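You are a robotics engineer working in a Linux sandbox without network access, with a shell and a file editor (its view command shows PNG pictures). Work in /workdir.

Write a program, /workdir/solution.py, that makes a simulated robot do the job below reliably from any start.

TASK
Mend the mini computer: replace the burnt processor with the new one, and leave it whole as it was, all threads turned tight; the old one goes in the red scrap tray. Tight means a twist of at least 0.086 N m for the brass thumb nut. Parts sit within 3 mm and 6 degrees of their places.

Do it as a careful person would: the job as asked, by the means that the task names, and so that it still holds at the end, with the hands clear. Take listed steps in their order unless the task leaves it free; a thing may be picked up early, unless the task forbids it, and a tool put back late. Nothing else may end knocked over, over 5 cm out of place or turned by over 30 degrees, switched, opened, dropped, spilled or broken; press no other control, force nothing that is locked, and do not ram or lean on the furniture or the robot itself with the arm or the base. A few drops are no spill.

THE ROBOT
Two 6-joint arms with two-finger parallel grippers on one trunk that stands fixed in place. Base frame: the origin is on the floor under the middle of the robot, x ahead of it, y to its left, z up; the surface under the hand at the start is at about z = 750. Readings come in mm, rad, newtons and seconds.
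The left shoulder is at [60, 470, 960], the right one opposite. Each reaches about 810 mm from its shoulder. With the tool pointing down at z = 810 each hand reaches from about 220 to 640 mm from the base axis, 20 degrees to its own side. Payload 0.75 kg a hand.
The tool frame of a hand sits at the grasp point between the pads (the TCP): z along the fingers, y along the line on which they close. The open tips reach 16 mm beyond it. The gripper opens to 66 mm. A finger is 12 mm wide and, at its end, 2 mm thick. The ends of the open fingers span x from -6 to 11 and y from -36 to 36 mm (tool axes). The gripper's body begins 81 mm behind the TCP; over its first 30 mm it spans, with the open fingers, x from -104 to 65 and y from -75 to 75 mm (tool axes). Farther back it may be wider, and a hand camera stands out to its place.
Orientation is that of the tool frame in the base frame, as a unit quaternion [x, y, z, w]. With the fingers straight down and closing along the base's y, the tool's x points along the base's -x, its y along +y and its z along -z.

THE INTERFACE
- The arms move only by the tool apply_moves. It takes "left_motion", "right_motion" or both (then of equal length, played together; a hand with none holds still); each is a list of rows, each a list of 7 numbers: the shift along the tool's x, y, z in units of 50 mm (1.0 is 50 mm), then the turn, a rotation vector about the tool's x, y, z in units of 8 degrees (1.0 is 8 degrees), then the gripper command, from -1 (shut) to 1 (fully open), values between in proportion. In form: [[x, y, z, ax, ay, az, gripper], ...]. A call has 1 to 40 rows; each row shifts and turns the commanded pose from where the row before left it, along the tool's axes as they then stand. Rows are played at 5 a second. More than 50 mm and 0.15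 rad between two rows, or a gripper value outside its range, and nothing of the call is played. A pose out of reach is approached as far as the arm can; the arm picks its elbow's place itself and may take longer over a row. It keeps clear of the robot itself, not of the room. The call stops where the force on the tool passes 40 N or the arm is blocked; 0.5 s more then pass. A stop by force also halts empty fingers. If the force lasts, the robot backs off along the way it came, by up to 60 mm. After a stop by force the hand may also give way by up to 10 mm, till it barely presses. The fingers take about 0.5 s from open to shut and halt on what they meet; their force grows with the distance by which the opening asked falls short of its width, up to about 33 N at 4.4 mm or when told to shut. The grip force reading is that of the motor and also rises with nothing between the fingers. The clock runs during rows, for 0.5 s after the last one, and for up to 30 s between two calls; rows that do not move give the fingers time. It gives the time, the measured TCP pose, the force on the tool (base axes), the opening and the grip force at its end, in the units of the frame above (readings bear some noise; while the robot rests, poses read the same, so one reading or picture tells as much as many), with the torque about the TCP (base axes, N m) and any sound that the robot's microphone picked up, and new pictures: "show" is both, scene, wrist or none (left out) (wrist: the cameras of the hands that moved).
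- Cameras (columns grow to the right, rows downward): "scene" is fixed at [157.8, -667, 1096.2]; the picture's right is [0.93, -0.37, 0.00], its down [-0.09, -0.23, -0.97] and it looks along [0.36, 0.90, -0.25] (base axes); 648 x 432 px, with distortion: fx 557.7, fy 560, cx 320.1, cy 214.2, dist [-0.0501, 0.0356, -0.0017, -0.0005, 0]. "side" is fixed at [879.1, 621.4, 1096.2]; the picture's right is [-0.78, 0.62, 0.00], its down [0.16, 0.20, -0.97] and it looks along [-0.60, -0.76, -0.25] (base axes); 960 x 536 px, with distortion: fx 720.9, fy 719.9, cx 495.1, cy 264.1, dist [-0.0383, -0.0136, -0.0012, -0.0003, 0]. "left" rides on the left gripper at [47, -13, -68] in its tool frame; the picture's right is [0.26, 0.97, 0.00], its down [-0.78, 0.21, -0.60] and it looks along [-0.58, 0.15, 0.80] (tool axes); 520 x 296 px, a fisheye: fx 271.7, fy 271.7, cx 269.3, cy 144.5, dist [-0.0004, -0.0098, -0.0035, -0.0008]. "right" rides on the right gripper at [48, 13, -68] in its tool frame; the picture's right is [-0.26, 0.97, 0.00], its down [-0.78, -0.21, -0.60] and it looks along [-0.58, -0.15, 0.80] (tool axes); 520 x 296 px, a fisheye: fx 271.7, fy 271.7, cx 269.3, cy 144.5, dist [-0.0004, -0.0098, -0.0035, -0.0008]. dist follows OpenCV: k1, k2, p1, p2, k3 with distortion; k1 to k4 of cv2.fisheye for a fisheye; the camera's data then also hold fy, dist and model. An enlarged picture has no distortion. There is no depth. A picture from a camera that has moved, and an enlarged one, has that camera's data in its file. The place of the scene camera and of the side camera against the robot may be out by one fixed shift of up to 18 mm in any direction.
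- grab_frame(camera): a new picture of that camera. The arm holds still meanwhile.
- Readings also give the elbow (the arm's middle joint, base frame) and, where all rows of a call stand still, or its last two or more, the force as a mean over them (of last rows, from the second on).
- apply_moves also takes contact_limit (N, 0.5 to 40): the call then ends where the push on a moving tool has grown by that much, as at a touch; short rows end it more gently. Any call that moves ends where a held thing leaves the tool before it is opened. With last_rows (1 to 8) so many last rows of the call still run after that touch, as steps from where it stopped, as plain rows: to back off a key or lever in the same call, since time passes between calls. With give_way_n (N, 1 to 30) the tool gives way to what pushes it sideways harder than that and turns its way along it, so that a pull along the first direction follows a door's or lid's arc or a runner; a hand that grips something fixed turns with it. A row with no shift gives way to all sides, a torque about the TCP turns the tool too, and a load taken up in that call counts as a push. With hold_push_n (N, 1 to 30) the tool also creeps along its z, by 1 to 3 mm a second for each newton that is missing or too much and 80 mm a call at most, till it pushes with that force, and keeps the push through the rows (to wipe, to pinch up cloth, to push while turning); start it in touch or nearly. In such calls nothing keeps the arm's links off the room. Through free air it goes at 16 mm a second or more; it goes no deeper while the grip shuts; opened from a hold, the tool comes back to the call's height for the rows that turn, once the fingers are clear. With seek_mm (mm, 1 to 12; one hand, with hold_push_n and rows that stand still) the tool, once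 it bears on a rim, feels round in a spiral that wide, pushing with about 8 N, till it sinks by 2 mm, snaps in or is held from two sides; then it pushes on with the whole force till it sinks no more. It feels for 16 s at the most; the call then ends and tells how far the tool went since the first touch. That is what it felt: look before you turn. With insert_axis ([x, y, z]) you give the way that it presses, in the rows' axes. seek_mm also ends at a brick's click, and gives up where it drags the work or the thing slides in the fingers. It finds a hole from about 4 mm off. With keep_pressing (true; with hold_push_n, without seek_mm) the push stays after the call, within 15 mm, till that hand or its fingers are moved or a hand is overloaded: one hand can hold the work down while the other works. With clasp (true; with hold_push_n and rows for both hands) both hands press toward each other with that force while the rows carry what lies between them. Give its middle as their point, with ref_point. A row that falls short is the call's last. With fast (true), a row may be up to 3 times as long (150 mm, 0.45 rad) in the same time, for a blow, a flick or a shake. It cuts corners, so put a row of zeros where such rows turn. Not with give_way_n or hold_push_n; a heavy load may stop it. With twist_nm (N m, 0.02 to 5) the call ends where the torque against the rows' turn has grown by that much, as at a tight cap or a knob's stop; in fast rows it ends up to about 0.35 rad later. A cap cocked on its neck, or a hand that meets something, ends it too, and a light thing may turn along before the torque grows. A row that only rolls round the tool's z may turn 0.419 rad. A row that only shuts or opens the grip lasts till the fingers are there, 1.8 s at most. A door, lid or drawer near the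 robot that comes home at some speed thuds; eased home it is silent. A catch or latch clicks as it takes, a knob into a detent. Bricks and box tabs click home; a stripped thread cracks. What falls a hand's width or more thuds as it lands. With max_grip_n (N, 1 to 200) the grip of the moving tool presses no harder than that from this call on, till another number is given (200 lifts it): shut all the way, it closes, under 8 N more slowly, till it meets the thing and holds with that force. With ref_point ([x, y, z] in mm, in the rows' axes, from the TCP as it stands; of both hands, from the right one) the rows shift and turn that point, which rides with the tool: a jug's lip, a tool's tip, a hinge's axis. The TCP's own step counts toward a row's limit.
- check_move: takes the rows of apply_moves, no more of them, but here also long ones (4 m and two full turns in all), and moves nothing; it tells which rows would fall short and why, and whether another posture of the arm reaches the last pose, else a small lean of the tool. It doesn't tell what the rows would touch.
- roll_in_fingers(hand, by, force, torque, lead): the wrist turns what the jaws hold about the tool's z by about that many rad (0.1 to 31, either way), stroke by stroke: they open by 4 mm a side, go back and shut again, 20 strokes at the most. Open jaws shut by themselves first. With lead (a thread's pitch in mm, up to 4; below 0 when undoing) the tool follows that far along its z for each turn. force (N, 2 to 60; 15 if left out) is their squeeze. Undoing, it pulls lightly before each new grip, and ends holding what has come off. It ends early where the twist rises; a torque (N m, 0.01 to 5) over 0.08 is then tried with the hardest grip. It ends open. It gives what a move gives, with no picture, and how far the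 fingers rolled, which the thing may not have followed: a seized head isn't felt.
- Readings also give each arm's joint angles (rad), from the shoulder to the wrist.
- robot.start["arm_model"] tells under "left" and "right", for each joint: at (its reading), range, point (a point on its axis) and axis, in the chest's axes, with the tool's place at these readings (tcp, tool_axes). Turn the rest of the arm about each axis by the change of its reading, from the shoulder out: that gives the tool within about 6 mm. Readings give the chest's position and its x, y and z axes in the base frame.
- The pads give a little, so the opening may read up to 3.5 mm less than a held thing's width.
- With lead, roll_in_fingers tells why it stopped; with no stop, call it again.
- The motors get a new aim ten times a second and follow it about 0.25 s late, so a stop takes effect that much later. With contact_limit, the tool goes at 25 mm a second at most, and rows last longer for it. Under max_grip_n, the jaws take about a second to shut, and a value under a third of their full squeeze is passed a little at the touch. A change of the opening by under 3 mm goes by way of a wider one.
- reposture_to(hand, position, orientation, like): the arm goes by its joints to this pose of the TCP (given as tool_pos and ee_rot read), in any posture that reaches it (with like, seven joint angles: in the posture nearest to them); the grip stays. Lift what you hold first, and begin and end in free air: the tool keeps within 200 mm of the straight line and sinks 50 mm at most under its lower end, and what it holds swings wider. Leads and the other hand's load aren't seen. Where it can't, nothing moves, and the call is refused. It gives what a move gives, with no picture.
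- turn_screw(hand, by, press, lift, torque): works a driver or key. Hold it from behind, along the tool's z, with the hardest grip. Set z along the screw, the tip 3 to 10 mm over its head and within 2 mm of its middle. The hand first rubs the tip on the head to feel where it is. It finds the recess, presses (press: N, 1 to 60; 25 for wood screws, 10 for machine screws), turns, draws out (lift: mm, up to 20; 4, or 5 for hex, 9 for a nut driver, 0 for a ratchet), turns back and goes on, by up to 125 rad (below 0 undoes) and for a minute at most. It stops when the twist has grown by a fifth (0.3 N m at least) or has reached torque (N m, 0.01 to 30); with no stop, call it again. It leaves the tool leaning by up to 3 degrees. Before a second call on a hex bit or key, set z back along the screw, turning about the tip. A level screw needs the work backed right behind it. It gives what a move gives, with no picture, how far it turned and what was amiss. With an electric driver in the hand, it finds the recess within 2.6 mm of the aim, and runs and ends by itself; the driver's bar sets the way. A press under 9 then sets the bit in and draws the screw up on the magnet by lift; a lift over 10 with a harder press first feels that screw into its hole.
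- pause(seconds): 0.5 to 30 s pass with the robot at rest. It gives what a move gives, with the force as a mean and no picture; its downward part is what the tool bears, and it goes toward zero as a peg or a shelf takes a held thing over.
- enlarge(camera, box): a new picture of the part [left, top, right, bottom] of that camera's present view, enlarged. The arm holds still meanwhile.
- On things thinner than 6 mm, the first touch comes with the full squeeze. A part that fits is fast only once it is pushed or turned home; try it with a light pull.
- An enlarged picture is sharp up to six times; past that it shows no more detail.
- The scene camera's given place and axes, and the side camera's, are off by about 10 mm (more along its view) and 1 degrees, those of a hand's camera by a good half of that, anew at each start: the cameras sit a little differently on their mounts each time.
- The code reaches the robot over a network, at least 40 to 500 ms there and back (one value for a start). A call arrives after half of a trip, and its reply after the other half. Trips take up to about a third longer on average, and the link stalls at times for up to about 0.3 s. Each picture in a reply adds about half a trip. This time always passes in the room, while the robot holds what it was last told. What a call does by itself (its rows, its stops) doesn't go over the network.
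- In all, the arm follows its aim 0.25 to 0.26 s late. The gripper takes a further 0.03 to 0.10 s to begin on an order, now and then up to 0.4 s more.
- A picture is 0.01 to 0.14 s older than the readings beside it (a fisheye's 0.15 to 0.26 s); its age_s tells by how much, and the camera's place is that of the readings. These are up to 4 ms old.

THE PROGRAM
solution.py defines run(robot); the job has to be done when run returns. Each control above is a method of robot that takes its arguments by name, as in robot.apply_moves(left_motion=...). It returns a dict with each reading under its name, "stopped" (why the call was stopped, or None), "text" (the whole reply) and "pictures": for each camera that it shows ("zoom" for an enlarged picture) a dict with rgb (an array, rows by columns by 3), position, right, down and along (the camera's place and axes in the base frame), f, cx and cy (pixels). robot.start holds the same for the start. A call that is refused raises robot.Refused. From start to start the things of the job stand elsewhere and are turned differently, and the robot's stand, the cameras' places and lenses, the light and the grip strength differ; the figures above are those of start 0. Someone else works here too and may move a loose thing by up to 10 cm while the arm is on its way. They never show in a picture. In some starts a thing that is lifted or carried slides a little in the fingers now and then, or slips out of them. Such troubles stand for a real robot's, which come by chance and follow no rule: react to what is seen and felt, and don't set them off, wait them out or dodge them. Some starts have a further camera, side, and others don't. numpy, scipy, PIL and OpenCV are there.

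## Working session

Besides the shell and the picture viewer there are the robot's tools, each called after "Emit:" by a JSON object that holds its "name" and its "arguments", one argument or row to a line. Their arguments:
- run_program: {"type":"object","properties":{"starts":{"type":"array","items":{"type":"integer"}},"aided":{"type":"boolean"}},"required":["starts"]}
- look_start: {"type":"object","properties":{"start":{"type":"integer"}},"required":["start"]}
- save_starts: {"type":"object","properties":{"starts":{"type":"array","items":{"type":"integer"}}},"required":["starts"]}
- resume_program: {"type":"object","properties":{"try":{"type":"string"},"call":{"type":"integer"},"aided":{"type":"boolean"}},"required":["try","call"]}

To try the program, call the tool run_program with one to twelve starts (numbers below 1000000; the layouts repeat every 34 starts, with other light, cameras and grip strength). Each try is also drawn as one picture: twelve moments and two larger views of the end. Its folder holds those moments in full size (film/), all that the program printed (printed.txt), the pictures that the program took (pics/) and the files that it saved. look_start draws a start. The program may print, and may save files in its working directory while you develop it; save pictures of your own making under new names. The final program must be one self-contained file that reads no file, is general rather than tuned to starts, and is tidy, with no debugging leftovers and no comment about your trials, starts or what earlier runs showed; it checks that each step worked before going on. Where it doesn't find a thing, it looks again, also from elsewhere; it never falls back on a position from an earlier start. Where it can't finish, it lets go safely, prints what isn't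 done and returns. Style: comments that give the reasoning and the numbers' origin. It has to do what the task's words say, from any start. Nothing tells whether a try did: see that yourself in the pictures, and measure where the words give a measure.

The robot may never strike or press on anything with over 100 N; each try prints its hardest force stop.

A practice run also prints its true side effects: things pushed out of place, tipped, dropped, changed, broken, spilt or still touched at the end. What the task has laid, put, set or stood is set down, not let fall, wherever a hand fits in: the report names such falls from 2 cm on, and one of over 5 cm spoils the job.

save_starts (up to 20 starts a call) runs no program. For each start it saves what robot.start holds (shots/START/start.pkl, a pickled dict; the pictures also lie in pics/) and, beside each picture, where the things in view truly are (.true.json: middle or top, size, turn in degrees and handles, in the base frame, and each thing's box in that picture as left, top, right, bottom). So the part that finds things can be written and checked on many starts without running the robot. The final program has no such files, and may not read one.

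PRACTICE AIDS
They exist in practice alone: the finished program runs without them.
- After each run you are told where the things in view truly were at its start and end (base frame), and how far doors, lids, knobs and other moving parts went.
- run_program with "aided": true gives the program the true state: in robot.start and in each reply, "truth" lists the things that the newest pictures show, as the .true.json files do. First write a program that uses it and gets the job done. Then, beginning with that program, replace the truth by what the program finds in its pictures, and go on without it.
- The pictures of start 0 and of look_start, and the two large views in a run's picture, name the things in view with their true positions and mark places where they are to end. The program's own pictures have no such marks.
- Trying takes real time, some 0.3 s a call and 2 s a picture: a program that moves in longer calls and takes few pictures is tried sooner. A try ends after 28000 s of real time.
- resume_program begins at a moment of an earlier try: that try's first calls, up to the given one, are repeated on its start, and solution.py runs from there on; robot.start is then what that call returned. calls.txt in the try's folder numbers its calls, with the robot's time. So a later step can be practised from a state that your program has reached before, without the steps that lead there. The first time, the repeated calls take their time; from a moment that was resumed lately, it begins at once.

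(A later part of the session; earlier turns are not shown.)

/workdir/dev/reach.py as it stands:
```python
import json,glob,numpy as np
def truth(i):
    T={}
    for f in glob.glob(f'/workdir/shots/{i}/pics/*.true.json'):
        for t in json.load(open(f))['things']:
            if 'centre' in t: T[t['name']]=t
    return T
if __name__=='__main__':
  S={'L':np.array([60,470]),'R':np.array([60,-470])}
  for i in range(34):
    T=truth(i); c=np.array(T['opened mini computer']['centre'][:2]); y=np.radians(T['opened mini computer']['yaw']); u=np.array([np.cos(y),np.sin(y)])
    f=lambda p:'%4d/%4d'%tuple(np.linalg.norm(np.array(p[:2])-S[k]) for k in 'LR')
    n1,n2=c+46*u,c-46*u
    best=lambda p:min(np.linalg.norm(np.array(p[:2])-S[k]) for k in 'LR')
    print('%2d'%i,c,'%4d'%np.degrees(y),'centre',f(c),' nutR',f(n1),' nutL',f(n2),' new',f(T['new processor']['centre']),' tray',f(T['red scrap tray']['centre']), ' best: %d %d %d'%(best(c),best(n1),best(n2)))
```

```bash
cd /workdir; cat src/h_handling.py
```

```text
# ----------------------------------------------------------------------------
# Taking, putting, sliding and screwing
# ----------------------------------------------------------------------------

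STROKE = 2.7        # the wrist rolls to 3.05 rad either way
WALL = 3.2
TWIST = 0.13        # N m: half as much again as is asked for, and half of what makes the fingers slip


class Handling(Planning):
    def seat_of(self, part, height=0.0):
        return self.computer.T @ raised(part.seat, height)

    def misfit(self, part):
        """How far the part lies beside its seat (at its worst corner), how high above it, and how tilted."""
        T = inv(self.seat_of(part)) @ part.T
        corners = np.zeros((1, 3)) if part.round else np.c_[rectangle(0, 0, *part.size[:2] * 0.85), np.zeros(4)]
        return np.linalg.norm((apply(T, corners) - corners)[:, :2], axis=1).max(), T[2, 3], tilt_of(T)

    def sits(self, part):
        """Whether a part is in its seat; a nut counts from where it rests on its thread."""
        if part.carrier is not self.computer:
            return False
        beside, height, tilt = self.misfit(part)
        return beside < 2.4 and height < part.stops + (2.5 if part.round else 1.6) and tilt < (10 if part.round else 4) * DEG

    def stands(self, part):
        """Whether a part is upright on the bench, or on the chip rest."""
        upright = tilt_of(part.T) < (10 if part.round else 5) * DEG
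        return upright and (part.carrier is self.rest or part.carrier is None and part.T[2, 3] < self.bench.height + 14)

    def check(self, arm, *things):
        if not self.see(arm, *things):
            raise Trouble(f"{things[-1].name} isn't seen where it should be")

    def approach(self, arm, thing, grip, clear, beside, far=22):
        """Brings the open fingers to just before the grip (a tool pose in the thing's frame); from clear back they touch nothing."""
        self.travel(arm, backed(thing.T @ grip, clear + far))
        self.check(arm, thing)
        for _ in range(3):
            arm.settle(backed(thing.T @ grip, clear + 4), beside, 3)
            self.check(arm, thing)
            if np.hypot(*gap_between(thing.T @ grip, arm.T)[:2]) < beside + 0.3:
                break

    def usual_grip(self, arm, part):
        """Across a part's y, from the side that suits the wrist both here and at the seat. None where that won't do."""
        if not (self.sits(part) or self.stands(part)):
            return None
        # In the socket the fingertips have to land on its ledge, which ends 2.8 mm beyond the processor.
        arm.opening = 42 if part in (self.old, self.new) and self.sits(part) else part.opening
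        scrap = part is self.old and part.carrier is None
        grips = [[flat(0, 0, 0, yaw) @ pose((part.grip[0], 0, part.grip[1] + 4 * np.sin(lean))) @ tipped(lean)
                  for yaw in np.arange(0, 6.28, part.period if part.round or scrap else np.pi)]
                 for lean in np.arange(0, 21 if scrap else 1, 5) * DEG]
        places = [part.T] if part.round or part in (self.old, self.rest) else [part.T, self.seat_of(part)]
        return self.grip_among(arm, part, grips, places)

    def take(self, arm, part):
        """Grips a part, however it lies, and lifts it clear of its pins or guides."""
        thin, inside = part in (self.old, self.new), part.carrier is self.computer
        grip = self.usual_grip(arm, part)
        usual, part.span = grip is not None, part.size[1]
        if not usual:
            try:
                grip, arm.opening, part.span = self.any_grip(arm, part)
            except TooFar as far:
                if inside and arm is self.left:
                    self.slide(self.work_place(tool=far.tool))
                raise
            part.failed.append(part.T @ grip)       # until it has worked
        clear, far = (part.size[2] - part.grip[1], 22) if usual else (14, 36)
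        self.approach(arm, part, grip, clear, 1.2 if arm.opening < part.span + 6 else 1.6, far)
        goal = part.T @ grip
        if usual and part.grip[1] == 0 and (inside or part.T[2, 3] < self.bench.height + REST_HEIGHT / 2):
            arm.bear_down(goal)         # it is only 4 mm thick: the fingertips go right down to what it lies on
        else:
            arm.settle(raised(goal, -0.3), 2, 1.1 if thin or not usual else 1.8, touching=True)
        if gap_between(arm.T, goal)[2] > 2.6:
            raise Trouble(f"the fingers didn't get down beside {part.name}")
        arm.grip(0)
        if not part.fits(arm.gap):
            part.doubt = 25 * (not usual)       # what was seen may not have been the part
            raise Trouble(f"the fingers didn't close on {part.name}")
        part.put(part.T, arm)
        part.fast = False
        if inside and not usual and part.small:
            arm.move(backed(arm.T, 45), speed=30, touching=True)        # something may overhang it
        else:
            arm.move(raised(arm.T, part.catch + 7 if inside else 12), speed=25, touching=True)
        self.check(arm, part)
        part.failed.clear()

    def let_go(self, arm, part, carrier):
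        part.put(part.T, carrier)
        arm.grip(min(part.opening, part.span + 14))
        part.span = part.size[1]
        arm.move(backed(arm.T, part.size[2] - part.grip[1] + 15), speed=50)
        if not self.see(arm, part):
            self.refind(arm, part)

    def set_down(self, arm, part, choose):
        """Sets the held part down at choose(arm, part), asked again once the place has been seen from close by."""
        place = choose(arm, part)
        for _ in range(4):
            self.travel(arm, raised(self.holding(arm, part, place), 26))
            view = self.view(arm)
            seen = self.spot(view, part)
            if seen:
                self.bench.note(self.behind(view), anew=True)
            with contextlib.suppress(Trouble):      # it may have swung in the fingers, and the place be out of reach now
                if self.bench.room([])(apply(self.holding(arm, part, place) @ part.local, part.box())).min() > 0:
                    break
            place = choose(arm, part)
        self.lower(arm, part, place, seen)

    def lower(self, arm, part, place, seen=True):
        """A part that isn't seen in the fingers has swung in them: it is lowered until it bears, however high that is."""
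        goal = self.holding(arm, part, place)
        for height in (0,) if seen else (18, 9, 0):
            arm.move(raised(goal, height + 5), speed=60, touching=not seen)
            above = arm.bear_down(raised(goal, height))
            if above > (-2 if height else -99):
                break
        if above > (6 if seen else 12):
            self.bench.wood[self.bench.under(part, 10)] = 0
            raise Trouble(f"something is in the way of {part.name}")
        if tilt_of(part.T) < 40 * DEG:
            part.put(flat(*part.T[:2, 3], min(part.T[2, 3], place[2, 3] + 1), yaw_of(part.T)), arm)
        self.let_go(arm, part, None)

    def park(self, arm, part):
        """Stands a part on the bench. A nut that lies upside down is turned in two goes."""
        for _ in range(4):
            if part.carrier is not arm:
                self.take(arm, part)
            self.set_down(arm, part, self.parking)
            if self.stands(part):
                return
        raise Trouble(f"{part.name} doesn't stay upright")

    def insert(self, arm, part):
        """Lines the held part up over its seat by eye, and lowers it. It goes on only if it is seen to have entered."""
        def tool(height):
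            if part.local[2, 2] > -np.cos(12 * DEG):
                raise Trouble(f"{part.name} hangs askew in the fingers")
            if not part.round:
                return self.seat_of(part, height) @ inv(part.local)
            T = self.seat_of(part, height)
            return T @ flat(0, 0, 0, -arm.twist(T @ inv(part.local))) @ inv(part.local)

        self.travel(arm, tool(part.catch + 14))
        self.check(arm, self.computer, part)
        clicks = arm.clicks
        for _ in range(12):
            arm.settle(tool(part.catch + 4), 0.8 * part.play, 2)
            self.check(arm, self.computer, part)
            if self.misfit(part)[0] > part.play:
                continue
            arm.move(tool(part.catch - 4), speed=20, touching=True)
            self.check(arm, self.computer, part)
            beside, height, _ = self.misfit(part)
            if beside < part.play + 0.5 and height < max(part.catch - 1.2, 1.5):
                break
            arm.move(raised(arm.T, 8), speed=30)
        else:
            raise Trouble(f"{part.name} doesn't go onto its seat")
        # The bracket is fast only once it has been pressed home, which is heard.
        for depth in (3, 6, 10, 14, None):
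            if self.misfit(part)[1] < part.stops + 1.3 and (part is not self.bracket or arm.clicks > clicks):
                part.fast = not part.round
                return
            if depth is None:
                raise Trouble(f"{part.name} doesn't go all the way down")
            arm.move(tool(part.stops - depth), speed=20, touching=True)
            self.check(arm, self.computer, part)

    def wall_grip(self, arm, goal):
        """A grip on a long wall of the case, between the sockets and a corner, and how far toward the goal it serves."""
        def free(grip):
            hand = apply(start @ grip, np.vstack([finger_points(arm.opening), BODY]))
            return all(part.shape.distance(apply(inv(part.T), hand)).min() > 3 for part in strays)

        start = level(self.computer.T)
        strays = [part for part in self.things if part.carrier is self.computer and not self.sits(part)]
        sites = [flat(a * 63, b * (CASE[1] - WALL) / 2, BOARD) for a, b in CORNERS]
        grips = [list(filter(free, (site @ flat(0, 0, 4 * np.sin(lean), yaw) @ tipped(lean) for site in sites for yaw in (0, np.pi))))
                 for lean in np.arange(0, 31, 5) * DEG]
        for share in (1, 0.7, 0.4):
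            way = [between(start, goal, part) for part in np.linspace(0, share, 4)]
            near = [[grip for grip in choice if max(abs(arm.twist(T @ grip)) for T in way) < 2.2] for choice in grips]
            grip = self.grip_among(arm, self.computer, near, way, 75, 8)
            if grip is not None:
                return grip, way[-1]
        raise Trouble("the computer is out of reach")

    def slide(self, goal):
        """Draws the computer over the bench by its wall."""
        arm, computer = self.left, self.computer
        arm.opening = 14
        grip, goal = self.wall_grip(arm, goal)
        self.approach(arm, computer, grip, RIM - BOARD, 1.8)
        if arm.bear_down(computer.T @ grip) > 3:
            raise Trouble("the fingers didn't get down beside the case's wall")
        arm.grip(0)
        if not 0.8 < arm.gap < WALL + 1:
            raise Trouble("the fingers didn't close on the case's wall")
        start, held, sink = level(computer.T), inv(arm.T) @ computer.T, 1.5
        goal[:2, 3] += 4 * unit(goal[:2, 3] - start[:2, 3])     # its drag holds the arm back by about this
        count = 1 + int(np.linalg.norm(gap_between(start, goal) / np.repeat([30, 12 * DEG], 3)))
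        try:
            # The arm's sag changes on the way, and would lift the fingers off the wall: each leg makes up for the last.
            for share in np.arange(1, count + 1) / count:
                T = between(start, goal, share) @ inv(held)
                arm.move(raised(T, -sink), speed=45, touching=True)
                sink = np.clip(sink + arm.T[2, 3] - T[2, 3] - 0.5, -3, 9)
        finally:
            computer.put(flat(*(arm.T @ held)[:2, 3], self.bench.height, yaw_of(arm.T @ held)))
        arm.grip(14)
        arm.move(raised(arm.T, 43), speed=60)
        self.check(arm, computer)

    def grip_nut(self, arm, nut, roll):
        """With the fingers open round a nut: rolls to the start of a stroke, centres the wrist's axis on it, and grips."""
        arm.insist(arm.roll(roll))
        self.check(arm, nut)
        goal = self.computer.T @ pointing_down(nut.local[:3, 3] + (0, 0, nut.grip[1] + TIP), heading(inv(self.computer.T) @ arm.T))
        off = arm.T[:3, 3] - goal[:3, 3]
        if np.hypot(*off[:2]) > 1.0 or abs(off[2]) > 1.6:
            arm.settle(goal, 1.0, 1.6, tries=4)
        arm.grip(0)
        if not nut.fits(arm.gap):
            raise Trouble("the fingers didn't close on the thumb nut")

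    def around_nut(self, arm, nut):
        grip = self.usual_grip(arm, nut)
        if grip is None:
            raise Trouble("the thumb nut is out of reach")
        nut.span = nut.size[1]
        self.approach(arm, nut, grip, nut.size[2] - nut.grip[1], 1.6)
        arm.settle(nut.T @ grip, 2, 1.6, touching=True)

    def comes_off(self, arm, nut):
        """Tries the gripped nut with a short lift. If the thread still holds it, the hand goes down again."""
        low = arm.T
        nut.put(nut.T, arm)
        try:
            arm.move(raised(low, 6), speed=20, touching=True)
            if self.see(arm, self.computer, nut) and self.misfit(nut)[1] > nut.stops + 2:
                return True
            arm.move(low, speed=20, touching=True)
        except Trouble:
            pass
        nut.put(self.seat_of(nut, nut.stops), self.computer)
        return False

    def unscrew(self, arm, nut):
        """Turns a nut off its stud, and ends holding it. A stroke raises it by 0.6 mm."""
        self.around_nut(arm, nut)
        for _ in range(14):
            self.grip_nut(arm, nut, STROKE)
            nut.fast = False
            nearly_free = self.misfit(nut)[1] > nut.stops - 0.5
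            arm.insist(arm.roll(-STROKE))
            if nearly_free and self.comes_off(arm, nut):
                return arm.move(raised(arm.T, nut.catch), speed=25, touching=True)
            arm.grip(nut.opening)
        raise Trouble("the thumb nut doesn't come off")

    def screw_down(self, arm, nut, stops):
        """With the fingers open round a nut on its stud: turns it until the twist has ended so many strokes in a row."""
        count = strokes_low = 0
        for _ in range(18):
            self.grip_nut(arm, nut, -STROKE)
            low = self.misfit(nut)[1] < 2.6
            strokes_low += low
            # Six strokes are more than the last 2.6 mm take: by then it is a weak grip that slips before the twist is there.
            stopped = arm.roll(STROKE, twist_nm=TWIST if strokes_low <= 6 else 0.1)
            arm.grip(nut.opening)
            felt = low and "torque" in (stopped or "")
            count = count + 1 if felt and arm.rolled < 1.5 - STROKE else int(felt)
            if count == stops:
                return
        raise Trouble("the thumb nut doesn't get tight")

    def ease_off(self, arm, nut):
        """The bar rocks on the heat sink, so a nut that is alone on it goes 4 rad too deep: this turns it back by that."""
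        self.grip_nut(arm, nut, STROKE)
        arm.roll(STROKE - 4)
        arm.grip(nut.opening)

    def leave_nut(self, arm, nut):
        arm.move(raised(arm.T, 22), speed=50)
        self.check(arm, nut)
```

```bash
cd /workdir; cat src/i_job.py; cat src/g_planning.py
```

```text
# ----------------------------------------------------------------------------
# The job
# ----------------------------------------------------------------------------

class Repair(Handling):
    """Each step goes by where the things are, so it can be begun again after a mishap."""

    def __init__(self, robot):
        super().__init__(robot)
        self.arm = self.left    # the one at work; the other keeps out of its way
        self.ready = set()      # the arms whose errors have been measured
        self.corner = None      # the corner of the socket that the yellow triangle belongs in

    def mending(self):
        parts = [self.bracket, *self.nuts, self.bar, self.sink]
        steps = [("find the computer and the new processor", self.get_ready), ("bring the computer within reach", self.bring_near)]
        steps += [(f"take out {part.name}", self.take_out, part) for part in parts]
        steps += [("note how the processor lies", self.note_corner, self.old), (f"take out {self.old.name}", self.take_out, self.old)]
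        steps += [(f"put in {part.name}", self.put_in, part) for part in (self.new, self.sink, self.bar, *self.nuts)]
        steps += [(f"tighten {nut.name}", self.tighten, nut) for nut in self.nuts[::-1]]
        return steps + [(f"put in {self.bracket.name}", self.put_in, self.bracket)]

    def tidying(self):
        return [("slide the computer back", self.slide_back), ("put the chip rest back", self.put_back, self.rest),
                (f"put {self.old.name} in the tray", self.scrap, self.old)]

    def get_ready(self):
        for arm in (self.right, self.left):
            self.learn_eye(arm)
        self.withdraw(self.right)
        self.find(self.left, self.computer, 3)
        self.calibrate(self.left, 3)
        self.survey(self.left)
        self.ready.add(self.left)
        self.computer.home, self.rest.home = self.computer.T, self.rest.T

    def switch_to(self, arm):
        """Clears the other arm out of the way, and measures this one's errors if that is still to do."""
        if arm is not self.arm:
            self.withdraw(self.arm)
            self.arm = arm
        if arm not in self.ready:
            self.calibrate(arm, 3, anchored=True)
            self.ready.add(arm)

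    def spare_reach(self, T):
        return REACH - self.stud_reach(*place_of(T))[0]

    def bring_near(self):
        """Slides the computer to where the left hand can turn both nuts. The chip rest may have to make way."""
        arm, start = self.left, self.computer.T
        for margin in (8, 4, 0, -4):
            if self.spare_reach(self.computer.T) > margin:
                break
            goal = self.work_place()
            if self.spare_reach(goal) < 20:
                better = self.work_place(but=[self.rest])
                if self.spare_reach(better) > self.spare_reach(goal) + 5:
                    goal = better
                    self.take(arm, self.rest)
                    self.set_down(arm, self.rest, lambda *both: self.parking(*both, better))
            self.slide(goal)
        if np.linalg.norm(self.computer.T[:2, 3] - start[:2, 3]) > 60:
            self.calibrate(arm, 0.7)        # the arm's errors change with its posture
        if self.spare_reach(self.computer.T) < -8:
            raise Trouble("the computer can't be brought within reach")

    def astray(self, thing, *place):
        """How far a thing is (or would be, at the place) from where it stood, 1 degree counting as 2 mm."""
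        (x, y, yaw), (x0, y0, yaw0) = place or place_of(thing.T), place_of(thing.home)
        return np.hypot(x - x0, y - y0) + 2 * np.abs(wrap(yaw - yaw0)) / DEG

    def slide_back(self):
        for near in (25, 30, 35, 45):
            if self.astray(self.computer) < near:
                return
            self.slide(self.slide_goal(lambda *place: 3 * self.astray(self.computer, *place)))
        raise Trouble("the computer isn't back in its place")

    def put_back(self, part):
        if self.astray(part) > 30:
            if part.carrier is not self.left:
                self.take(self.left, part)
            self.set_down(self.left, part, self.homing)

    def take_out(self, part):
        if part.round and self.sits(part):
            self.unscrew(self.arm, part)
        if not self.stands(part):
            self.park(self.arm, part)

    def read_corner(self, part):
        """Looks at a processor from straight above, where its yellow triangle shows whichever way it lies."""
        for distance, swing in ((150, 0), (170, 0.6), (170, -0.6)):
            self.gaze(self.arm, part.middle, distance, swing, 10 * DEG)
            view = self.view(self.arm)
            if part.carrier is self.computer:
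                self.spot(view, self.computer)
            if self.spot(view, part):
                corner = self.marked_corner(view, part)
                if corner is not None:
                    return corner
        raise Trouble(f"the mark on {part.name} isn't seen")

    def note_corner(self, part):
        self.corner = self.read_corner(part)

    def align_axes(self, part):
        """Turns the new processor's frame so that its seat is the one with the triangle where the old one's was."""
        part.local = part.local @ flat(0, 0, 0, (self.read_corner(part) - self.corner) * np.pi / 2)

    def put_in(self, part):
        arm = self.arm
        if part is self.new and (self.stands(part) or part.carrier is self.computer and tilt_of(part.T) < 4 * DEG):
            self.align_axes(part)
        if not self.sits(part) or part is self.bracket and not part.fast:
            if self.usual_grip(arm, part) is None:
                self.park(arm, part)
                if part is self.new:
                    self.align_axes(part)
            self.take(arm, part)
            self.insert(arm, part)
            if part.round:
                part.put(part.T, self.computer)
                arm.grip(part.opening)
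            else:
                self.let_go(arm, part, self.computer)
            if part is self.new:
                self.align_axes(part)
        elif part.round:
            self.around_nut(arm, part)
        if part.round:
            alone = not all(map(self.sits, self.nuts))
            self.screw_down(arm, part, 1 if alone else 2)
            part.fast = not alone
            if alone:
                self.ease_off(arm, part)
            self.leave_nut(arm, part)
        if not self.sits(part):
            raise Trouble(f"{part.name} doesn't sit in its place")

    def tighten(self, nut):
        if not nut.fast:
            self.put_in(nut)

    def in_tray(self, part):
        return part.carrier is None and np.all(np.abs(apply(inv(self.tray.T), part.middle) - (0, 0, 6)) < (32, 25, 7))

    def scrap(self, part):
        """Puts the burnt processor in the tray. Where no arm reaches both, it changes hands by way of the bench."""
        if not self.tray.known:
            self.switch_to(self.right)
            self.find(self.right, self.tray)
        if self.in_tray(part):
            return
        arm, other = sorted((self.left, self.right), key=lambda arm: max(arm.distance(self.tray.middle), REACH + 30))
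        if part.carrier is other or (part.carrier is None and not self.can_take(arm, part)):
            self.switch_to(other)
            if part.carrier is not other:
                self.take(other, part)
            self.set_down(other, part, self.hand_over)
        self.switch_to(arm)
        if part.carrier is not arm:
            self.take(arm, part)
        self.gaze(arm, self.tray.middle, 200)
        self.check(arm, part, self.tray)
        place = flat(*self.tray.T[:2, 3], self.bench.height + TRAY_FLOOR, arm.bearing(self.tray.middle) - heading(inv(self.footing(part))))
        self.travel(arm, raised(self.holding(arm, part, place), 32))
        self.check(arm, part, self.tray)
        self.lower(arm, part, pose(self.tray.T[:3, 3] - place[:3, 3] + (0, 0, TRAY_FLOOR)) @ place)
        if not self.in_tray(part):
            raise Trouble(f"{part.name} isn't in the tray")

    def can_take(self, arm, part):
        with contextlib.suppress(Trouble):
            if self.usual_grip(arm, part) is None:
                self.any_grip(arm, part)
            return arm.distance(part.middle) < REACH + 95
        return False

    def free_fingers(self, arm):
        """Opens the fingers a little and draws them back, unless they still hold their load."""
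        load = self.load(arm)
        arm.run([arm.row()])
        if load and not (arm.opening == 0 and load.fits(arm.gap)):
            load.put(load.T)
            load.doubt = 60
        if self.load(arm) is None:
            if arm.opening == 0:
                arm.grip(arm.gap + 8)
            with contextlib.suppress(Trouble):
                arm.move(backed(arm.T, 20), speed=50)

    def recover(self, part=None):
        """After a mishap: finds out anew where the computer and the part are."""
        arm = self.arm
        self.free_fingers(arm)
        if arm not in self.ready:
            return
        if self.load(arm):
            # It may have slid in the fingers, and it mustn't catch on anything when it is carried off.
            with contextlib.suppress(Trouble):
                arm.move(raised(arm.T, 20), speed=30, touching=True)
            self.see(arm, self.load(arm))
            self.set_down(arm, self.load(arm), self.parking)
        before = self.computer.T
        self.refind(arm, self.computer)
        if self.astray(self.computer, *place_of(before)) < 30 and np.linalg.norm((self.computer.T - before)[:2, 3]) > 25:
            self.computer.home = self.computer.T        # where someone else has put it, it may stay
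        if self.new.carrier is self.rest and part in (None, self.new):
            self.refind(arm, self.rest)
        if part:
            self.refind(arm, part)
        if part is self.old and self.bracket.fast:
            if self.tray.known:
                self.refind(arm, self.tray)
        elif part:
            self.bring_near()

    def attempt(self, step, *parts, tries=10):
        """Tells whether the step was done. A ValueError is what numpy makes of a view that shows nothing to fit."""
        for done in range(tries):
            try:
                if done:
                    self.recover(*parts)
                step(*parts)
                return True
            except (Trouble, ValueError, self.robot.Refused) as trouble:
                print(f"Setback: {trouble}.")
                if isinstance(trouble, Lost):
                    break
        return False

    def stand_clear(self):
        """Sets down what the hand may still hold, and takes the hand away."""
        self.free_fingers(self.arm)
        if self.load(self.arm):
            self.set_down(self.arm, self.load(self.arm), self.parking)
        self.withdraw(self.arm)


def run(robot):
    job = Repair(robot)
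    left = job.mending()
    while left and job.attempt(*left[0][1:]):
        del left[0]
    left = left + job.tidying() if left else [step for step in job.tidying() if not job.attempt(*step[1:])]
    job.attempt(job.stand_clear, tries=3)
    print("Not done: " + "; ".join(name for name, *_ in left) + "." if left else "The computer is mended.")


# ----------------------------------------------------------------------------
# Choosing places
# ----------------------------------------------------------------------------

REACH = 585.0       # from the shoulder, fingers straight down and high enough to carry a part over the posts
MOST_PITCH = 40 * DEG       # with the fingertips on the bench, the gripper's body then just clears it


def tipped(lean):
    """A tool that stands on its fingertips at the origin, leaning so that they point away from the robot."""
    return pointing_down((0, 0, 0), 0, -lean) @ pose((-TIP_X, 0, -TIP))


def placed(points, x, y, yaw):
    """The points of a thing (n by 2) for each of many poses."""
    c, s = np.cos(yaw)[:, None], np.sin(yaw)[:, None]
    return np.stack([x[:, None] + c * points[:, 0] - s * points[:, 1], y[:, None] + s * points[:, 0] + c * points[:, 1]], -1)


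class Planning(Looking):
    def stud_reach(self, x, y, yaw):
        studs = placed(np.array([(-STUD_X, 0), (STUD_X, 0)]), *np.atleast_1d(x, y, yaw))
        return self.left.distance(studs).max(1)

    def slide_goal(self, cost, but=()):
        """The pose that the computer can be slid to in a straight line, at the least cost(x, y, yaw) and well clear of all."""
        room = self.bench.room([(thing, 14 if thing is self.rest else 0) for thing in self.standing(self.computer, *but)])
        start = np.array(place_of(self.computer.T))
        shifts = np.arange(-240, 241, 6.0)
        steps = np.stack(np.meshgrid(shifts, shifts, np.arange(-90, 91, 6) * DEG), -1).reshape(-1, 3)
        costs = cost(*(start + steps).T)
        cheap = np.argsort(costs)[:20000]
        steps, costs, outline = steps[cheap], costs[cheap], border(*CASE, 17)
        clearance = np.array([room(placed(outline, *(start + share * steps).T)).min(1) for share in np.linspace(0, 1, 8)])
        best = np.argmin(costs + 0.6 * (np.maximum(14 - clearance, 0) ** 2).sum(0))
        if clearance[:, best].min() < min(0, clearance[0, best] - 4):
            return self.computer.T
        x, y, yaw = start + steps[best]
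        return flat(x, y, self.bench.height, yaw)

    def work_place(self, but=(), tool=None):
        """Nuts can be turned only with the fingers straight down; turning drags the computer by up to 15 mm.

        A tool pose that goes with the computer is to come within reach too. The wrist is 200 mm behind the TCP.
        """
        x0, y0, yaw0 = place_of(self.computer.T)
        points = np.array([(-STUD_X, 0), (STUD_X, 0)])
        if tool is not None:
            points = np.vstack([points, (inv(self.computer.T) @ backed(tool, 260))[:2, 3]])
        return self.slide_goal(lambda x, y, yaw: np.hypot(x - x0, y - y0) + 70 * np.abs(yaw - yaw0)
                               + 4 * np.maximum(self.left.distance(placed(points, x, y, yaw)).max(1) - (REACH - 30), 0), but)

    def footing(self, part):
        """The level frame, in the tool's, on which the held part will stand: as upright as the hand's body lets it be."""
        box, up = apply(part.local, part.box()), part.local[:3, 2]
        axis, askew = unit(np.cross((0, 0, -1), up)), np.arccos(np.clip(-up[2], -1, 1))
        for lean in np.minimum(askew, np.arange(66, -1, -3) * DEG):
            R = turn((lean - askew) * axis) @ part.local[:3, :3]
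            if (BODY @ R)[:, 2].min() > (box @ R)[:, 2].min() + 7:
                break
        return pose(R @ (*(box @ R)[:, :2].mean(0), (box @ R)[:, 2].min()), R)

    def bare_places(self, arm, part, twists, cost):
        """Level poses for the held part with bare bench round it and the fingers, the cheapest by cost(places) first."""
        room = self.bench.room([(thing, 18 if thing is self.computer else 8) for thing in self.standing(part)])
        places = patch(456, 228, 352, 1056, 8)
        costs = cost(places) + np.maximum(80 - self.bench.from_edge(places), 0)     # near the edge, what falls may be lost
        fine = np.isfinite(costs) & (room(places) > 0)
        (x, y), costs = np.repeat(places[fine], len(twists), 0).T, np.repeat(costs[fine], len(twists))
        twist = np.tile(twists, fine.sum())
        yaw = np.arctan2(y - arm.chain.shoulder[1], x - arm.chain.shoulder[0]) + twist - heading(inv(self.footing(part)))
        clearance = room(placed(patch(0, 0, max(part.size[0], 26), part.opening + 10, 14), x, y, yaw)).min(1)
        for k in np.argsort(costs + 25 * np.abs(twist) - 3 * np.minimum(clearance, 22)):
            if clearance[k] >= 6:
                yield flat(x[k], y[k], self.bench.height, yaw[k])

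    def holding(self, arm, part, place, spare=0):
        """The tool pose that sets the held part on the place.

        Beyond REACH the burnt processor may be tipped onto its near edge: at 25 degrees its middle is 8 mm up.
        """
        upright = place @ inv(self.footing(part))
        for lean in np.arange(0, 26 if part is self.old else 1, 5) * DEG:
            T = arm.leaning(upright, lean)
            box = apply(T @ part.local, part.box())
            T[:3, 3] += place[:3, 3] - (*box[:, :2].mean(0), box[:, 2].min())
            if arm.reaches(T, 45, spare) and arm.reaches(backed(T, 35), 0, spare):
                return T
        raise Trouble(f"the {arm.side} arm can't reach the place for {part.name}")

    def first_fit(self, arm, part, places):
        room = self.bench.room([])
        for place, _ in zip(places, range(3000)):
            with contextlib.suppress(Trouble):
                T = self.holding(arm, part, place, 8)
                if self.body_is_free(T, room) and self.headroom(arm, T, -99, margin=5, gap=4) <= 0:
                    return place
        raise Trouble(f"there is no room to set {part.name} down")

    def parking(self, arm, part, goal=None):
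        """A place near the computer, but off its way to the goal, and off the ways back to where things stood."""
        ways = [(self.computer, self.computer.home if goal is None else goal, 120)]
        if part is not self.rest:
            ways.append((self.rest, self.rest.home, 45))

        def cost(places):
            apart = [np.linalg.norm(places[:, None] - np.linspace(thing.T[:2, 3], end[:2, 3], 5), axis=-1).min(1) - size
                     for thing, end, size in ways]
            reach = arm.distance(places)
            fine = (reach > 280) & (reach < REACH - 25) & (np.min(apart, 0) > part.size[0] / 2)
            return np.where(fine, apart[0] + 0.3 * reach, np.inf)

        return self.first_fit(arm, part, self.bare_places(arm, part, np.arange(-80, 81, 20) * DEG, cost))

    def homing(self, arm, part):
        """The bare place next to where the part stood, turned as it was."""
        twist = arm.twist(level(part.home) @ inv(self.footing(part)))
        places = self.bare_places(arm, part, [twist], lambda places: 5 * np.linalg.norm(places - part.home[:2, 3], axis=1))
        return self.first_fit(arm, part, places)

    def hand_over(self, arm, part):
        """A place that both arms reach with as little lean as can be."""
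        def cost(places):
            reach = np.maximum(self.left.distance(places), self.right.distance(places))
            return np.where(reach < REACH + 90, 2 * np.maximum(reach, REACH - 20), np.inf)

        return self.first_fit(arm, part, self.bare_places(arm, part, np.arange(-30, 31, 15) * DEG, cost))

    def grip_among(self, arm, thing, grips, places, lift=30, spare=0):
        """Of the grips (lists for ever more lean), the one with the least twist that has reach and room at all places."""
        def works(grip):
            return (all(arm.reaches(T @ grip, lift, spare) for T in places)
                    and self.headroom(arm, thing.T @ grip, -99, 1, 1, but=(thing, thing.carrier, self.rest)) <= 0)

        for choice in grips:
            good = list(filter(works, choice))
            if good:
                return min(good, key=lambda grip: max(abs(arm.twist(T @ grip)) for T in places))
        return None

    def any_grip(self, arm, part):
        """For a part that lies anyhow: the grip, opening and span that best avoid all else and let it be set upright."""
        choices = []
        for frame, span, depths, cost in part.holds():
            frame = part.T @ frame
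            across = frame[:3, 1]
            if abs(across[2]) > 0.8 or span < part.size[1] and frame[2, 3] < part.middle[2] - 3:
                continue
            down = unit(across * across[2] - (0, 0, 1))
            for pitch, depth in itertools.product(np.linspace(-1, 1, 7) * MOST_PITCH, depths):
                R = np.c_[np.cross(across, down), across, down] @ turn((0, pitch, 0))
                # Pitched, a fingertip reaches down with one of its corners, 4 mm off its middle.
                T = pose(frame[:3, 3] + depth * down, R) @ pose((4 * pitch / MOST_PITCH - TIP_X, 0, -TIP))
                askew = np.arccos(np.clip(-R[:, 2] @ part.T[:3, 2], -1, 1))
                more = 12 * max(askew - MOST_PITCH, 0) + 2 * askew + abs(pitch) + 2 * abs(across[2]) + 0.3 * abs(arm.twist(T))
                if askew > np.pi / 2:       # held by its upper end, it leaves the hand more room to turn it over
                    more += 0.4 * R[:, 2] @ (frame[:3, 3] - part.middle)
                more += 6 * sum(np.trace(R.T @ other[:3, :3]) > 2.85 for other in part.failed)
                choices += [(cost + more - depth / 4 - spare / 8, T, min(span + spare, FULL_OPENING), span) for spare in (10, 5)]
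        costs, tools, openings, spans = (np.array(column) for column in zip(*choices))
        for opening in set(openings):
            # The fingertips may just touch what lies under them.
            points = np.array([apply(backed(T, 2), finger_points(opening)) for T in tools[openings == opening]])
            clearance = self.clearance(points, part)
            costs[openings == opening] += np.where(clearance > -2, 2 * np.maximum(2 - clearance, 0) ** 2, np.inf)
        if part.small:      # it is drawn out along the fingers, and mustn't hook under anything
            outline = apply(part.T, thinned(part.shape.points, 50))
            for k in np.flatnonzero(np.isfinite(costs)):
                way = outline - np.arange(8, 46, 5)[:, None, None] * tools[k, :3, 2]
                costs[k] += 6 * min(self.clearance(way, part).min() + 0.5, 0) ** 2
        room, free = self.bench.room([]), []
        for k in np.argsort(costs)[:np.isfinite(costs).sum()]:
            T = tools[k]
            way = np.vstack([apply(raised(backed(T, 50), height), finger_points(openings[k])) for height in (0, 12, 24)])
            if self.body_is_free(T, room) and self.clearance(apply(T, BODY), part) > 5 and self.clearance(way, part) > 1:
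                if arm.reaches(T, 40, 10) and arm.reaches(backed(T, 55), 10, 10):
                    return inv(part.T) @ T, openings[k], spans[k]
                free.append(T)
        if free:
            raise TooFar(f"the {arm.side} hand doesn't reach {part.name}", min(free[:30], key=lambda T: T[2, 2]))
        raise Trouble(f"the {arm.side} hand can't get at {part.name}")
```

```bash
cd /workdir; cat dev/x.py; cat /tmp/f.sh; cat dev/dry.py | head -120; cat dev/ed.py
```

```text
"""dev harness: logging wrappers round the real program"""
from v import *
import v as _v, os, json, time, functools, traceback
LOG=open('log.txt','a') if os.path.basename(os.path.dirname(os.getcwd()))=='runs' else sys.stdout
depth=[0]
def log(*a): print(' '*depth[0]+' '.join(str(x) for x in a),file=LOG,flush=True)
class Rec:
    def __init__(s,robot): s.robot=robot; s.start=robot.start; s.n=0; s.t=0; s.Refused=robot.Refused; s.truth=robot.start.get('truth'); s.pics=0
    last={}
    def watch(s):
        for t in s.truth:
            if 'centre' not in t or 'yaw' not in t or 'nut' in t['name']: continue
            c=np.array(t['centre']); o=s.last.get(t['name']); s.last[t['name']]=c
            if o is not None and np.linalg.norm(c-o)>25: log('TRUE',t['name'],o,'->',c,t['yaw'],t['tilt'])
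    def __getattr__(s,name):
        f=getattr(s.robot,name)
        def call(**k):
            r=f(**k); s.n+=1; s.t=r.get('time_s',s.t); s.pics+=name in('enlarge','grab_frame')
            if r.get('truth'): s.truth=r['truth']; s.watch()
            extra=[l[:200] for l in r['text'].split('\n') if not l.startswith(('time_s','left_','right_','stops so far','chest','left joints','right joints'))]
            if extra and name not in('enlarge','grab_frame'): log('##',s.n,name,{a:b for a,b in k.items() if 'motion' not in a},extra)
            return r
        return call
def tr(robot,*names): return [(t['name'][:9],t['centre'],t['yaw'],t['tilt']) for t in robot.truth or [] if 'yaw' in t and 'centre' in t and any(n in t['name'] for n in names)]
def brief(a):
    if isinstance(a,Thing): return a.name[4:] if a.name[0]=='t' else 'nut%d'%(a.seat[0,3]>0)
    if isinstance(a,Arm): return a.side[0].upper()
    if isinstance(a,np.ndarray) and a.shape==(4,4): return '%s@%.0f'%(a[:3,3].round(1),(yaw_of(a) if a[2,2]>0 else heading(a))/DEG)
    if isinstance(a,(View,Fit)): return type(a).__name__
    if isinstance(a,float): return '%.2f'%a
    if isinstance(a,(tuple,list)): return '('+','.join(brief(x) for x in a)+')'
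    if callable(a): return getattr(a,'__name__','f')
    return str(a)
def six(g): return '%s %s'%(g[:3].round(1),(g[3:]/DEG).round(1))
def wrapm(cls,name,make):
    for c in cls.__mro__:
        if name in c.__dict__: setattr(c,name,functools.wraps(c.__dict__[name])(make(c.__dict__[name]))); return
def traced(f):
    def g(s,*a,**k):
        log('>',s.robot.n,'t%.0f'%s.robot.t,f.__name__,*map(brief,a),*['%s=%s'%(x,brief(y)) for x,y in k.items()]); depth[0]+=1
        try: r=f(s,*a,**k)
        except Trouble as e: log('TROUBLE',e); raise
        finally: depth[0]-=1
        if r is not None: log('<',f.__name__,brief(r))
        return r
    return g
PEND=[None]; SAVE=dict(views=True,pickles=True)
def flush():
    if PEND[0]:
        n,v,items=PEND[0]; PEND[0]=None
        im=draw(v.picture,[(sh,inv(v.camera)@T) for sh,T in items],[(a,inv(v.camera)@b) for a,b,_ in v.hiders])
        cv2.putText(im,str(n),(3,15),0,.5,(0,255,255)); cv2.imwrite('%03d_v.jpg'%n,im[...,::-1],[cv2.IMWRITE_JPEG_QUALITY,88])
def state_of(J): 
    c=copy.copy(J); c.robot=None; return c
def dump(J,f,extra):
    r=J.robot; J.robot=J.left.robot=J.right.robot=None
    keep=[(a,a.reply,a.lens.maps) for a in(J.left,J.right)]
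    for a,_,_ in keep: a.reply={k:x for k,x in a.reply.items() if k not in('pictures','truth','arm_model')}; a.lens.maps={}
    try: pickle.dump((r.n,J,extra),open(f,'wb'))
    finally:
        J.robot=J.left.robot=J.right.robot=r
        for a,x,m in keep: a.reply=x
def viewing(f):
    def g(s,arm,*a,**k):
        flush(); v=f(s,arm,*a,**k); PEND[0]=(s.robot.n,v,[]); s.robot.seen=v
        if SAVE['pickles']:
            p=v.picture; pickle.dump(dict(jpg=cv2.imencode('.png',p.rgb)[1],lens={k:getattr(p,k) for k in('f','centre','model','dist','cast')},camera=v.camera,tool=arm.T,gap=arm.gap,side=arm.side,q=arm.q,
              things=[(t.local,s.things.index(t.carrier) if isinstance(t.carrier,Thing) else t.carrier and t.carrier.side) for t in s.things],truth=s.robot.truth,bench=s.bench.height),open('%03d_v.pkl'%s.robot.n,'wb'))
        return v
    return g
def fitting(f):
    def g(s,view,thing,T,shift,angle,but=()):
        t=time.process_time(); r=f(s,view,thing,T,shift,angle,but); more=''
        if isinstance(thing.carrier,Arm): more='hand '+six(gap_between(inv(pointing_down((0,0,0))),inv(thing.carrier.T)@r.T))
        if isinstance(thing,Part) and s.computer.known and np.linalg.norm((inv(s.computer.T@thing.seat)@r.T)[:3,3])<40:
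            D=inv(s.computer.T@thing.seat)@r.T; more+=' SEAT %s tilt %.1f yaw %.1f'%(D[:3,3].round(1),tilt_of(D)/DEG,0 if thing.round else yaw_of(D)/DEG)
        if thing is s.computer: more='at '+brief(r.T)
        log(s.robot.n,'fit',brief(thing),'%.2f/%d'%(r.score,r.count),'' if r.good else 'BAD',six(gap_between(T,r.T)),more,'%.1fs'%(time.process_time()-t))
        if PEND[0] and PEND[0][1].picture is view.picture: PEND[0][2].append((s.whole(thing,but),r.T))
        return r
    return g
def moving(f):
    def g(a,*goals,**k):
        try: return f(a,*goals,**k)
        finally:
            r=a.reply; e=a.T[:3,3]-goals[-1][:3,3]
            log(a.robot.n,'move',brief(goals[-1]),'err',e.round(1),(turn_of(a.T[:3,:3]@goals[-1][:3,:3].T)/DEG).round(1),'F',r[a.side+'_force'],*(['gap',a.gap] if a.opening==0 else []))
    return g
def gripping(f):
    def g(a,o):
        z=a.T[:3,3]; f(a,o); log(a.robot.n,'grip',o,'->',a.gap,a.reply[a.side+'_grasp_force'],'moved',(a.T[:3,3]-z).round(1))
    return g
def rolling(f):
    def g(a,*x,**k):
        r=f(a,*x,**k); log(a.robot.n,'roll',*map(brief,x),k,'-> %.3f'%a.rolled,a.reply[a.side+'_torque'],'gap',a.gap); return r
    return g
def calibrating(f):
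    def g(s,arm,*a,**k):
        try: return f(s,arm,*a,**k)
        finally: log('offsets',arm.offsets/DEG,brief(s.computer.T))
    return g
def searching(f):
    def g(*a,**k):
        t=time.process_time(); r=f(*a,**k); log('search',[(brief(T),round(x,2)) for T,x in r],'%.1fs'%(time.process_time()-t)); return r
    return g
def locating(f):
    def g(views,shape,*a,**k):
        r=f(views,shape,*a,**k)
        if 'finger' in shape.tags: log('fingers %.2f'%r.score,six(gap_between(np.eye(4),r.T)))
        return r
    return g
def keeping(f):
    def g(s,*a,**k):
        dump(s,'job_%03d.pkl'%s.robot.n,None); return f(s,*a,**k)
    return g
def instrument():
    top=_v.__dict__.get('Repair',Looking)
    wrapm(top,'view',viewing); wrapm(top,'overview',viewing); wrapm(top,'fit',fitting); wrapm(top,'calibrate',calibrating)
    wrapm(Arm,'move',moving); wrapm(Arm,'grip',gripping); wrapm(Arm,'roll',rolling)
    _v.search=searching(_v.search); _v.locate=locating(_v.locate)
    for n in 'learn_eye calibrate hunt find survey withdraw take set_down let_go insert unscrew screw_down park seek examine any_grip slide scrap recover attempt parking work_place hand_over marked_corner refind homing'.split(): wrapm(top,n,traced)
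    wrapm(top,'attempt',keeping); _v.print=lambda *a:log('PRINT',*a)
def job(robot,f):
    robot.n,s,_=pickle.load(open(f,'rb')); s.robot=s.left.robot=s.right.robot=robot
    for a in(s.left,s.right): a.take(robot.start)
    return s
def reload(f,J=None):
    """a saved view, with the beliefs at its time"""
    d=pickle.load(open(f,'rb')); L=d['lens']
    p=Picture(dict(rgb=cv2.imdecode(d['jpg'],1),f=L['f'][0],fy=L['f'][1],cx=L['centre'][0],cy=L['centre'][1],model=L['model'],dist=L['dist'],right=[1,0,0],down=[0,1,0],along=[0,0,1],position=[0,0,0]),L['cast'])
    class Rb: start=pickle.load(open('/workdir/shots/0/start.pkl','rb')); n=0; t=0
    J=J or _v.__dict__.get('Repair',Looking)(Rb); J.bench.height=d['bench']
    class A(Arm):
        def __init__(s): s.side=d['side']
        T=d['tool']
    hand=A()
    for t,(local,c) in zip(J.things,d['things']): t.local=local; t.carrier=J.things[c] if isinstance(c,int) else c and hand
    return J,View(p,d['camera'],[(fingers(d['gap']),d['tool'],1.0)]),d
def bench_map(J,scale=2):
    b=J.bench; im=np.repeat((b.wood*200).astype(np.uint8)[...,None],3,2); im[b.from_edge(np.stack([b.x,b.y],-1))<0,2]=255
    for t in J.standing(): im[b.under(t,0),:2]=(255,0)
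    return cv2.resize(im[::-1,::-1],None,fx=scale,fy=scale,interpolation=cv2.INTER_NEAREST)
def loud(f):
    def g(*a,**k):
        try: return f(*a,**k)
        except Trouble: raise
        except Exception: log(traceback.format_exc()); raise
    g.__name__=f.__name__
    return g
def drive(robot,first=0,last=99,pkl=None,before=None):
    instrument(); robot=Rec(robot); J=job(robot,pkl) if pkl else Repair(robot); t0=time.time(); robot.t=robot.start['time_s']
    Repair.recover=loud(Repair.recover); k=name=None
    try:
        if before: before(J)
        for k,(name,step,*a) in list(enumerate(J.mending()+J.tidying()))[first:last]:
            log('=== step',k,name,'call',robot.n,'t',robot.t)
            if not J.attempt(loud(step),*a): print('FAILED',k,name); break
            if k==0: cv2.imwrite('map.png',bench_map(J)[...,::-1])
        else:
            if last==99: J.attempt(J.stand_clear,tries=3)
            dump(J,'job_%03d.pkl'%robot.n,None); print('done')
    except Exception: print('step',k,name,traceback.format_exc().split('\n')[-2]); log(traceback.format_exc())
    flush(); print('sim',robot.t,'pics',robot.pics,'real %.0f cpu %.0f'%(time.time()-t0,time.process_time()),'MB',__import__('resource').getrusage(0).ru_maxrss//1024)
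    return J
# f run start a b
awk -v a=$3 -v b=$4 '{if($1=="##"||$1==">")n=$2; else if($1+0>0)n=$1} n+0>=a&&n+0<=b' /workdir/runs/$1_start$2/log.txt | cut -c1-${5:-150}
"""offline dry run of the planning with an ideal robot and no pictures"""
import sys; sys.path.insert(0,'/workdir/dev')
from v import *
import v as V, time, traceback
from reach import truth
class Rb:
    start=pickle.load(open('/workdir/shots/0/start.pkl','rb')); Refused=KeyError
def follow(a,path,**k):
    a.q=a.aim=path[-1].copy(); a.far=max(getattr(a,'far',0),a.distance(a.T[:3,3])); return None
Arm.follow=follow; Arm.run=lambda a,*x,**k:None
Arm.bear_down=lambda a,g:(a.move(g),0)[1]
class Dry(Repair):
    def see(s,*a): return True
    def view(s,*a): return None
    def spot(s,*a): return True
    def behind(s,*a): return None
    def calibrate(s,arm,*a,**k):
        for d,sw,p in ((290,0,0),(230,50,10),(230,-55,-12),(180,0,-15),(170,-10,12)): s.gaze(arm,s.computer.middle,d,sw*DEG,p*DEG)
    def marked_corner(s,*a): return 0
    def unscrew(s,arm,nut): s.around_nut(arm,nut); nut.put(nut.T,arm); arm.opening=0; arm.move(raised(arm.T,24))
    def screw_down(s,arm,nut,n): nut.put(s.seat_of(nut),s.computer)
    def ease_off(s,*a): pass
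    def take(s,arm,part): arm.gap=part.size[1]-.5; super().take(arm,part)
    def insert(s,arm,part):
        m=arm.move
        def mv(*a,**k): m(*a,**k); arm.clicks+=1
        arm.move=mv; super().insert(arm,part); del arm.move
        part.put(s.seat_of(part,part.stops) if not part.round else part.T,arm)
    def slide(s,goal):
        s.left.gap=3; a=s.computer.T; super().slide(goal); b=s.computer.T
        s.notes.append('slide %d/%d'%(np.linalg.norm((b-a)[:2,3]),wrap(yaw_of(b)-yaw_of(a))/DEG))
    def homing(s,*a):
        p=super().homing(*a); s.notes.append('rest back %d'%s.astray(s.rest,*place_of(p))); return p
    def hand_over(s,*a):
        p=super().hand_over(*a); s.notes.append('over %d %d'%(s.left.distance(p[:3,3]),s.right.distance(p[:3,3]))); return p
def build(i,rng=None):
    T=truth(i); J=Dry(Rb); J.notes=[]; b=J.bench; b.note=lambda *a,**k:None
    def at(n,z=750): return flat(*T[n]['centre'][:2],z,T[n]['yaw']*DEG)
    J.computer.put(at('opened mini computer')); J.rest.put(at('chip rest')); J.tray.put(at('red scrap tray'))
    cx,cy=(713,188) if i==31 else (T['red scrap tray']['centre'][0]+198,T['red scrap tray']['centre'][1]+298)
    if 'microfibre cloth' in T: cx,cy=T['microfibre cloth']['centre'][:2]
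    edge=cx-378; w=(b.x>edge)&(b.y>cy-560)&(b.y<cy+640)
    w&=~((b.x>cx-103)&(abs(b.y-cy)<155)); w&=~((b.x>cx-120)&(abs(b.y-cy-305)<160)); w&=~((b.x>cx-55)&(abs(b.y-cy+273)<88)); w&=b.x<cx
    b.wood=w.astype(np.float32); b.edge=(edge,0)
    if rng is not None:
        t=[J.computer,J.rest,J.tray][rng.integers(3)]
        for _ in range(200):
            a=rng.uniform(0,7); P=pose(np.r_[np.cos(a),np.sin(a),0]*rng.uniform(50,100))@t.T
            if b.room([(o,10) for o in J.standing(t,J.new)])(apply(P,t.box())).min()>4: t.put(P); break
        J.notes.append('moved '+t.name[4:])
    J.ready={J.left}; J.computer.home=J.computer.T; J.rest.home=J.rest.T; J.withdraw(J.right)
    return J
def go(i,rng=None,show=False):
    J=build(i,rng); t=time.time(); res='ok'
    try:
        for k,(name,step,*a) in enumerate(J.mending()+J.tidying()):
            if k: step(*a)
            if k==1: J.notes.append('studs %d'%J.stud_reach(*J.computer.T[:2,3],yaw_of(J.computer.T))[0])
            if k==8: J.snap=picture(J)
    except Exception as e: res='FAIL %s: %s'%(name,e if isinstance(e,Trouble) else traceback.format_exc()); J.snap=picture(J)
    print(i,res,J.notes,'%.0fs'%(time.time()-t),flush=True); return J
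def picture(J):
    b=J.bench; im=np.repeat((b.wood*200).astype(np.uint8)[...,None],3,2)
    for t in J.standing(): im[b.under(t,0),:2]=(255,0)
    return np.ascontiguousarray(im[::-1,::-1])
if __name__=='__main__':
    seed=int(sys.argv[1]); I=[int(x) for x in sys.argv[2:]] or range(34)
    ims=[go(i,np.random.default_rng(seed*100+i) if seed else None).snap for i in I]
    mont(ims,'/tmp/m.png',4,1)
def sub(f,a,b,n=1):
    f='/workdir/'+(f if '/' in f else __import__('glob').glob('/workdir/src/'+f+'_*.py')[0][9:])
    s=open(f).read(); assert s.count(a)>=1,(f,a); assert n==0 or s.count(a)==n,(f,a,s.count(a)); open(f,'w').write(s.replace(a,b))
def cut(f,start,end,new):
    f=__import__('glob').glob('/workdir/src/'+f+'_*.py')[0]; s=open(f).read(); assert s.count(start)==1,(start,s.count(start)); i=s.index(start); j=s.index(end,i) if end else len(s)
    open(f,'w').write(s[:i]+new+s[j:])
```

```bash
cd /workdir; grep -n "PRINT" runs/033_start2*/log.txt | cut -c1-200
```

```text
runs/033_start204/log.txt:836: PRINT Setback: the left arm was stopped: stopped in row 4 (left hand): the force on the tool passed its limit at 40 N (the readings are from after the stop); the command
runs/033_start207/log.txt:315: PRINT Setback: the left arm was stopped: stopped in row 8 (left hand): the held thing left the tool; the commanded pose is now the measured one.
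runs/033_start207/log.txt:418: PRINT Setback: the left arm was stopped: stopped in row 13 (left hand): the held thing left the tool; the commanded pose is now the measured one.
runs/033_start207/log.txt:490: PRINT Setback: the fingers didn't close on the new processor.
runs/033_start207/log.txt:623: PRINT Setback: the new processor doesn't go onto its seat.
runs/033_start208/log.txt:447: PRINT Setback: the heat sink doesn't go all the way down.
runs/033_start211/log.txt:618: PRINT Setback: a thumb nut isn't seen where it should be.
runs/033_start212/log.txt:575: PRINT Setback: a thumb nut isn't seen where it should be.
runs/033_start213/log.txt:360: PRINT Setback: the fingers didn't close on the burnt processor.
runs/033_start213/log.txt:384: PRINT Setback: the fingers didn't close on the burnt processor.
runs/033_start213/log.txt:823: PRINT Setback: the left arm was stopped: stopped in row 7 (left hand): the held thing left the tool; the commanded pose is now the measured one.
runs/033_start213/log.txt:950: PRINT Setback: the right arm was stopped: stopped in row 5 (right hand): the held thing left the tool; the commanded pose is now the measured one.
runs/033_start214/log.txt:853: PRINT Setback: the burnt processor isn't seen where it should be.
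runs/033_start214/log.txt:916: PRINT Setback: the right arm can't reach [461.  21. 781.].
runs/033_start214/log.txt:940: PRINT Setback: the right arm can't reach [465.  30. 767.].
runs/033_start215/log.txt:559: PRINT Setback: a thumb nut isn't seen where it should be.
runs/033_start215/log.txt:783: PRINT Setback: the fingers didn't close on the thumb nut.
runs/033_start215/log.txt:820: PRINT Setback: the left arm was stopped: stopped in row 9 (left hand): the force on the tool passed its limit at 40 N (the readings are from after the stop); the command
runs/033_start215/log.txt:831: PRINT Setback: the left arm was stopped: stopped in row 7 (left hand): the force on the tool passed its limit at 47 N (the readings are from after the stop); the command
runs/033_start215/log.txt:842: PRINT Setback: the left arm was stopped: stopped in row 4 (left hand): the force on the tool passed its limit at 45 N (the readings are from after the stop); the command
runs/033_start215/log.txt:853: PRINT Setback: the left arm was stopped: stopped in row 4 (left hand): the force on the tool passed its limit at 46 N (the readings are from after the stop); the command
runs/033_start215/log.txt:868: PRINT Setback: the left arm was stopped: stopped in row 8 (left hand): the held thing left the tool; the commanded pose is now the measured one.
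runs/033_start215/log.txt:927: PRINT Setback: a thumb nut isn't seen where it should be.
runs/033_start215/log.txt:978: PRINT Setback: the left arm was stopped: stopped in row 5 (left hand): the force on the tool passed its limit at 43 N (the readings are from after the stop); the command
runs/033_start215/log.txt:1058: PRINT Setback: the left hand can't get at the fan bracket.
runs/033_start215/log.txt:1156: PRINT Setback: the left arm can't reach [656. 378. 830.].
runs/033_start215/log.txt:1183: PRINT Setback: the fingers didn't close on the fan bracket.
runs/033_start215/log.txt:1213: PRINT Setback: the left hand doesn't reach the fan bracket.
runs/033_start215/log.txt:1228: PRINT Setback: the left hand doesn't reach the fan bracket.
runs/033_start215/log.txt:1243: PRINT Setback: the left hand doesn't reach the fan bracket.
runs/033_start215/log.txt:1258: PRINT Setback: the left hand doesn't reach the fan bracket.
runs/033_start215/log.txt:1273: PRINT Setback: the left hand doesn't reach the fan bracket.
runs/033_start215/log.txt:1288: PRINT Setback: the left hand doesn't reach the fan bracket.
runs/033_start215/log.txt:1303: PRINT Setback: the left hand doesn't reach the fan bracket.
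```

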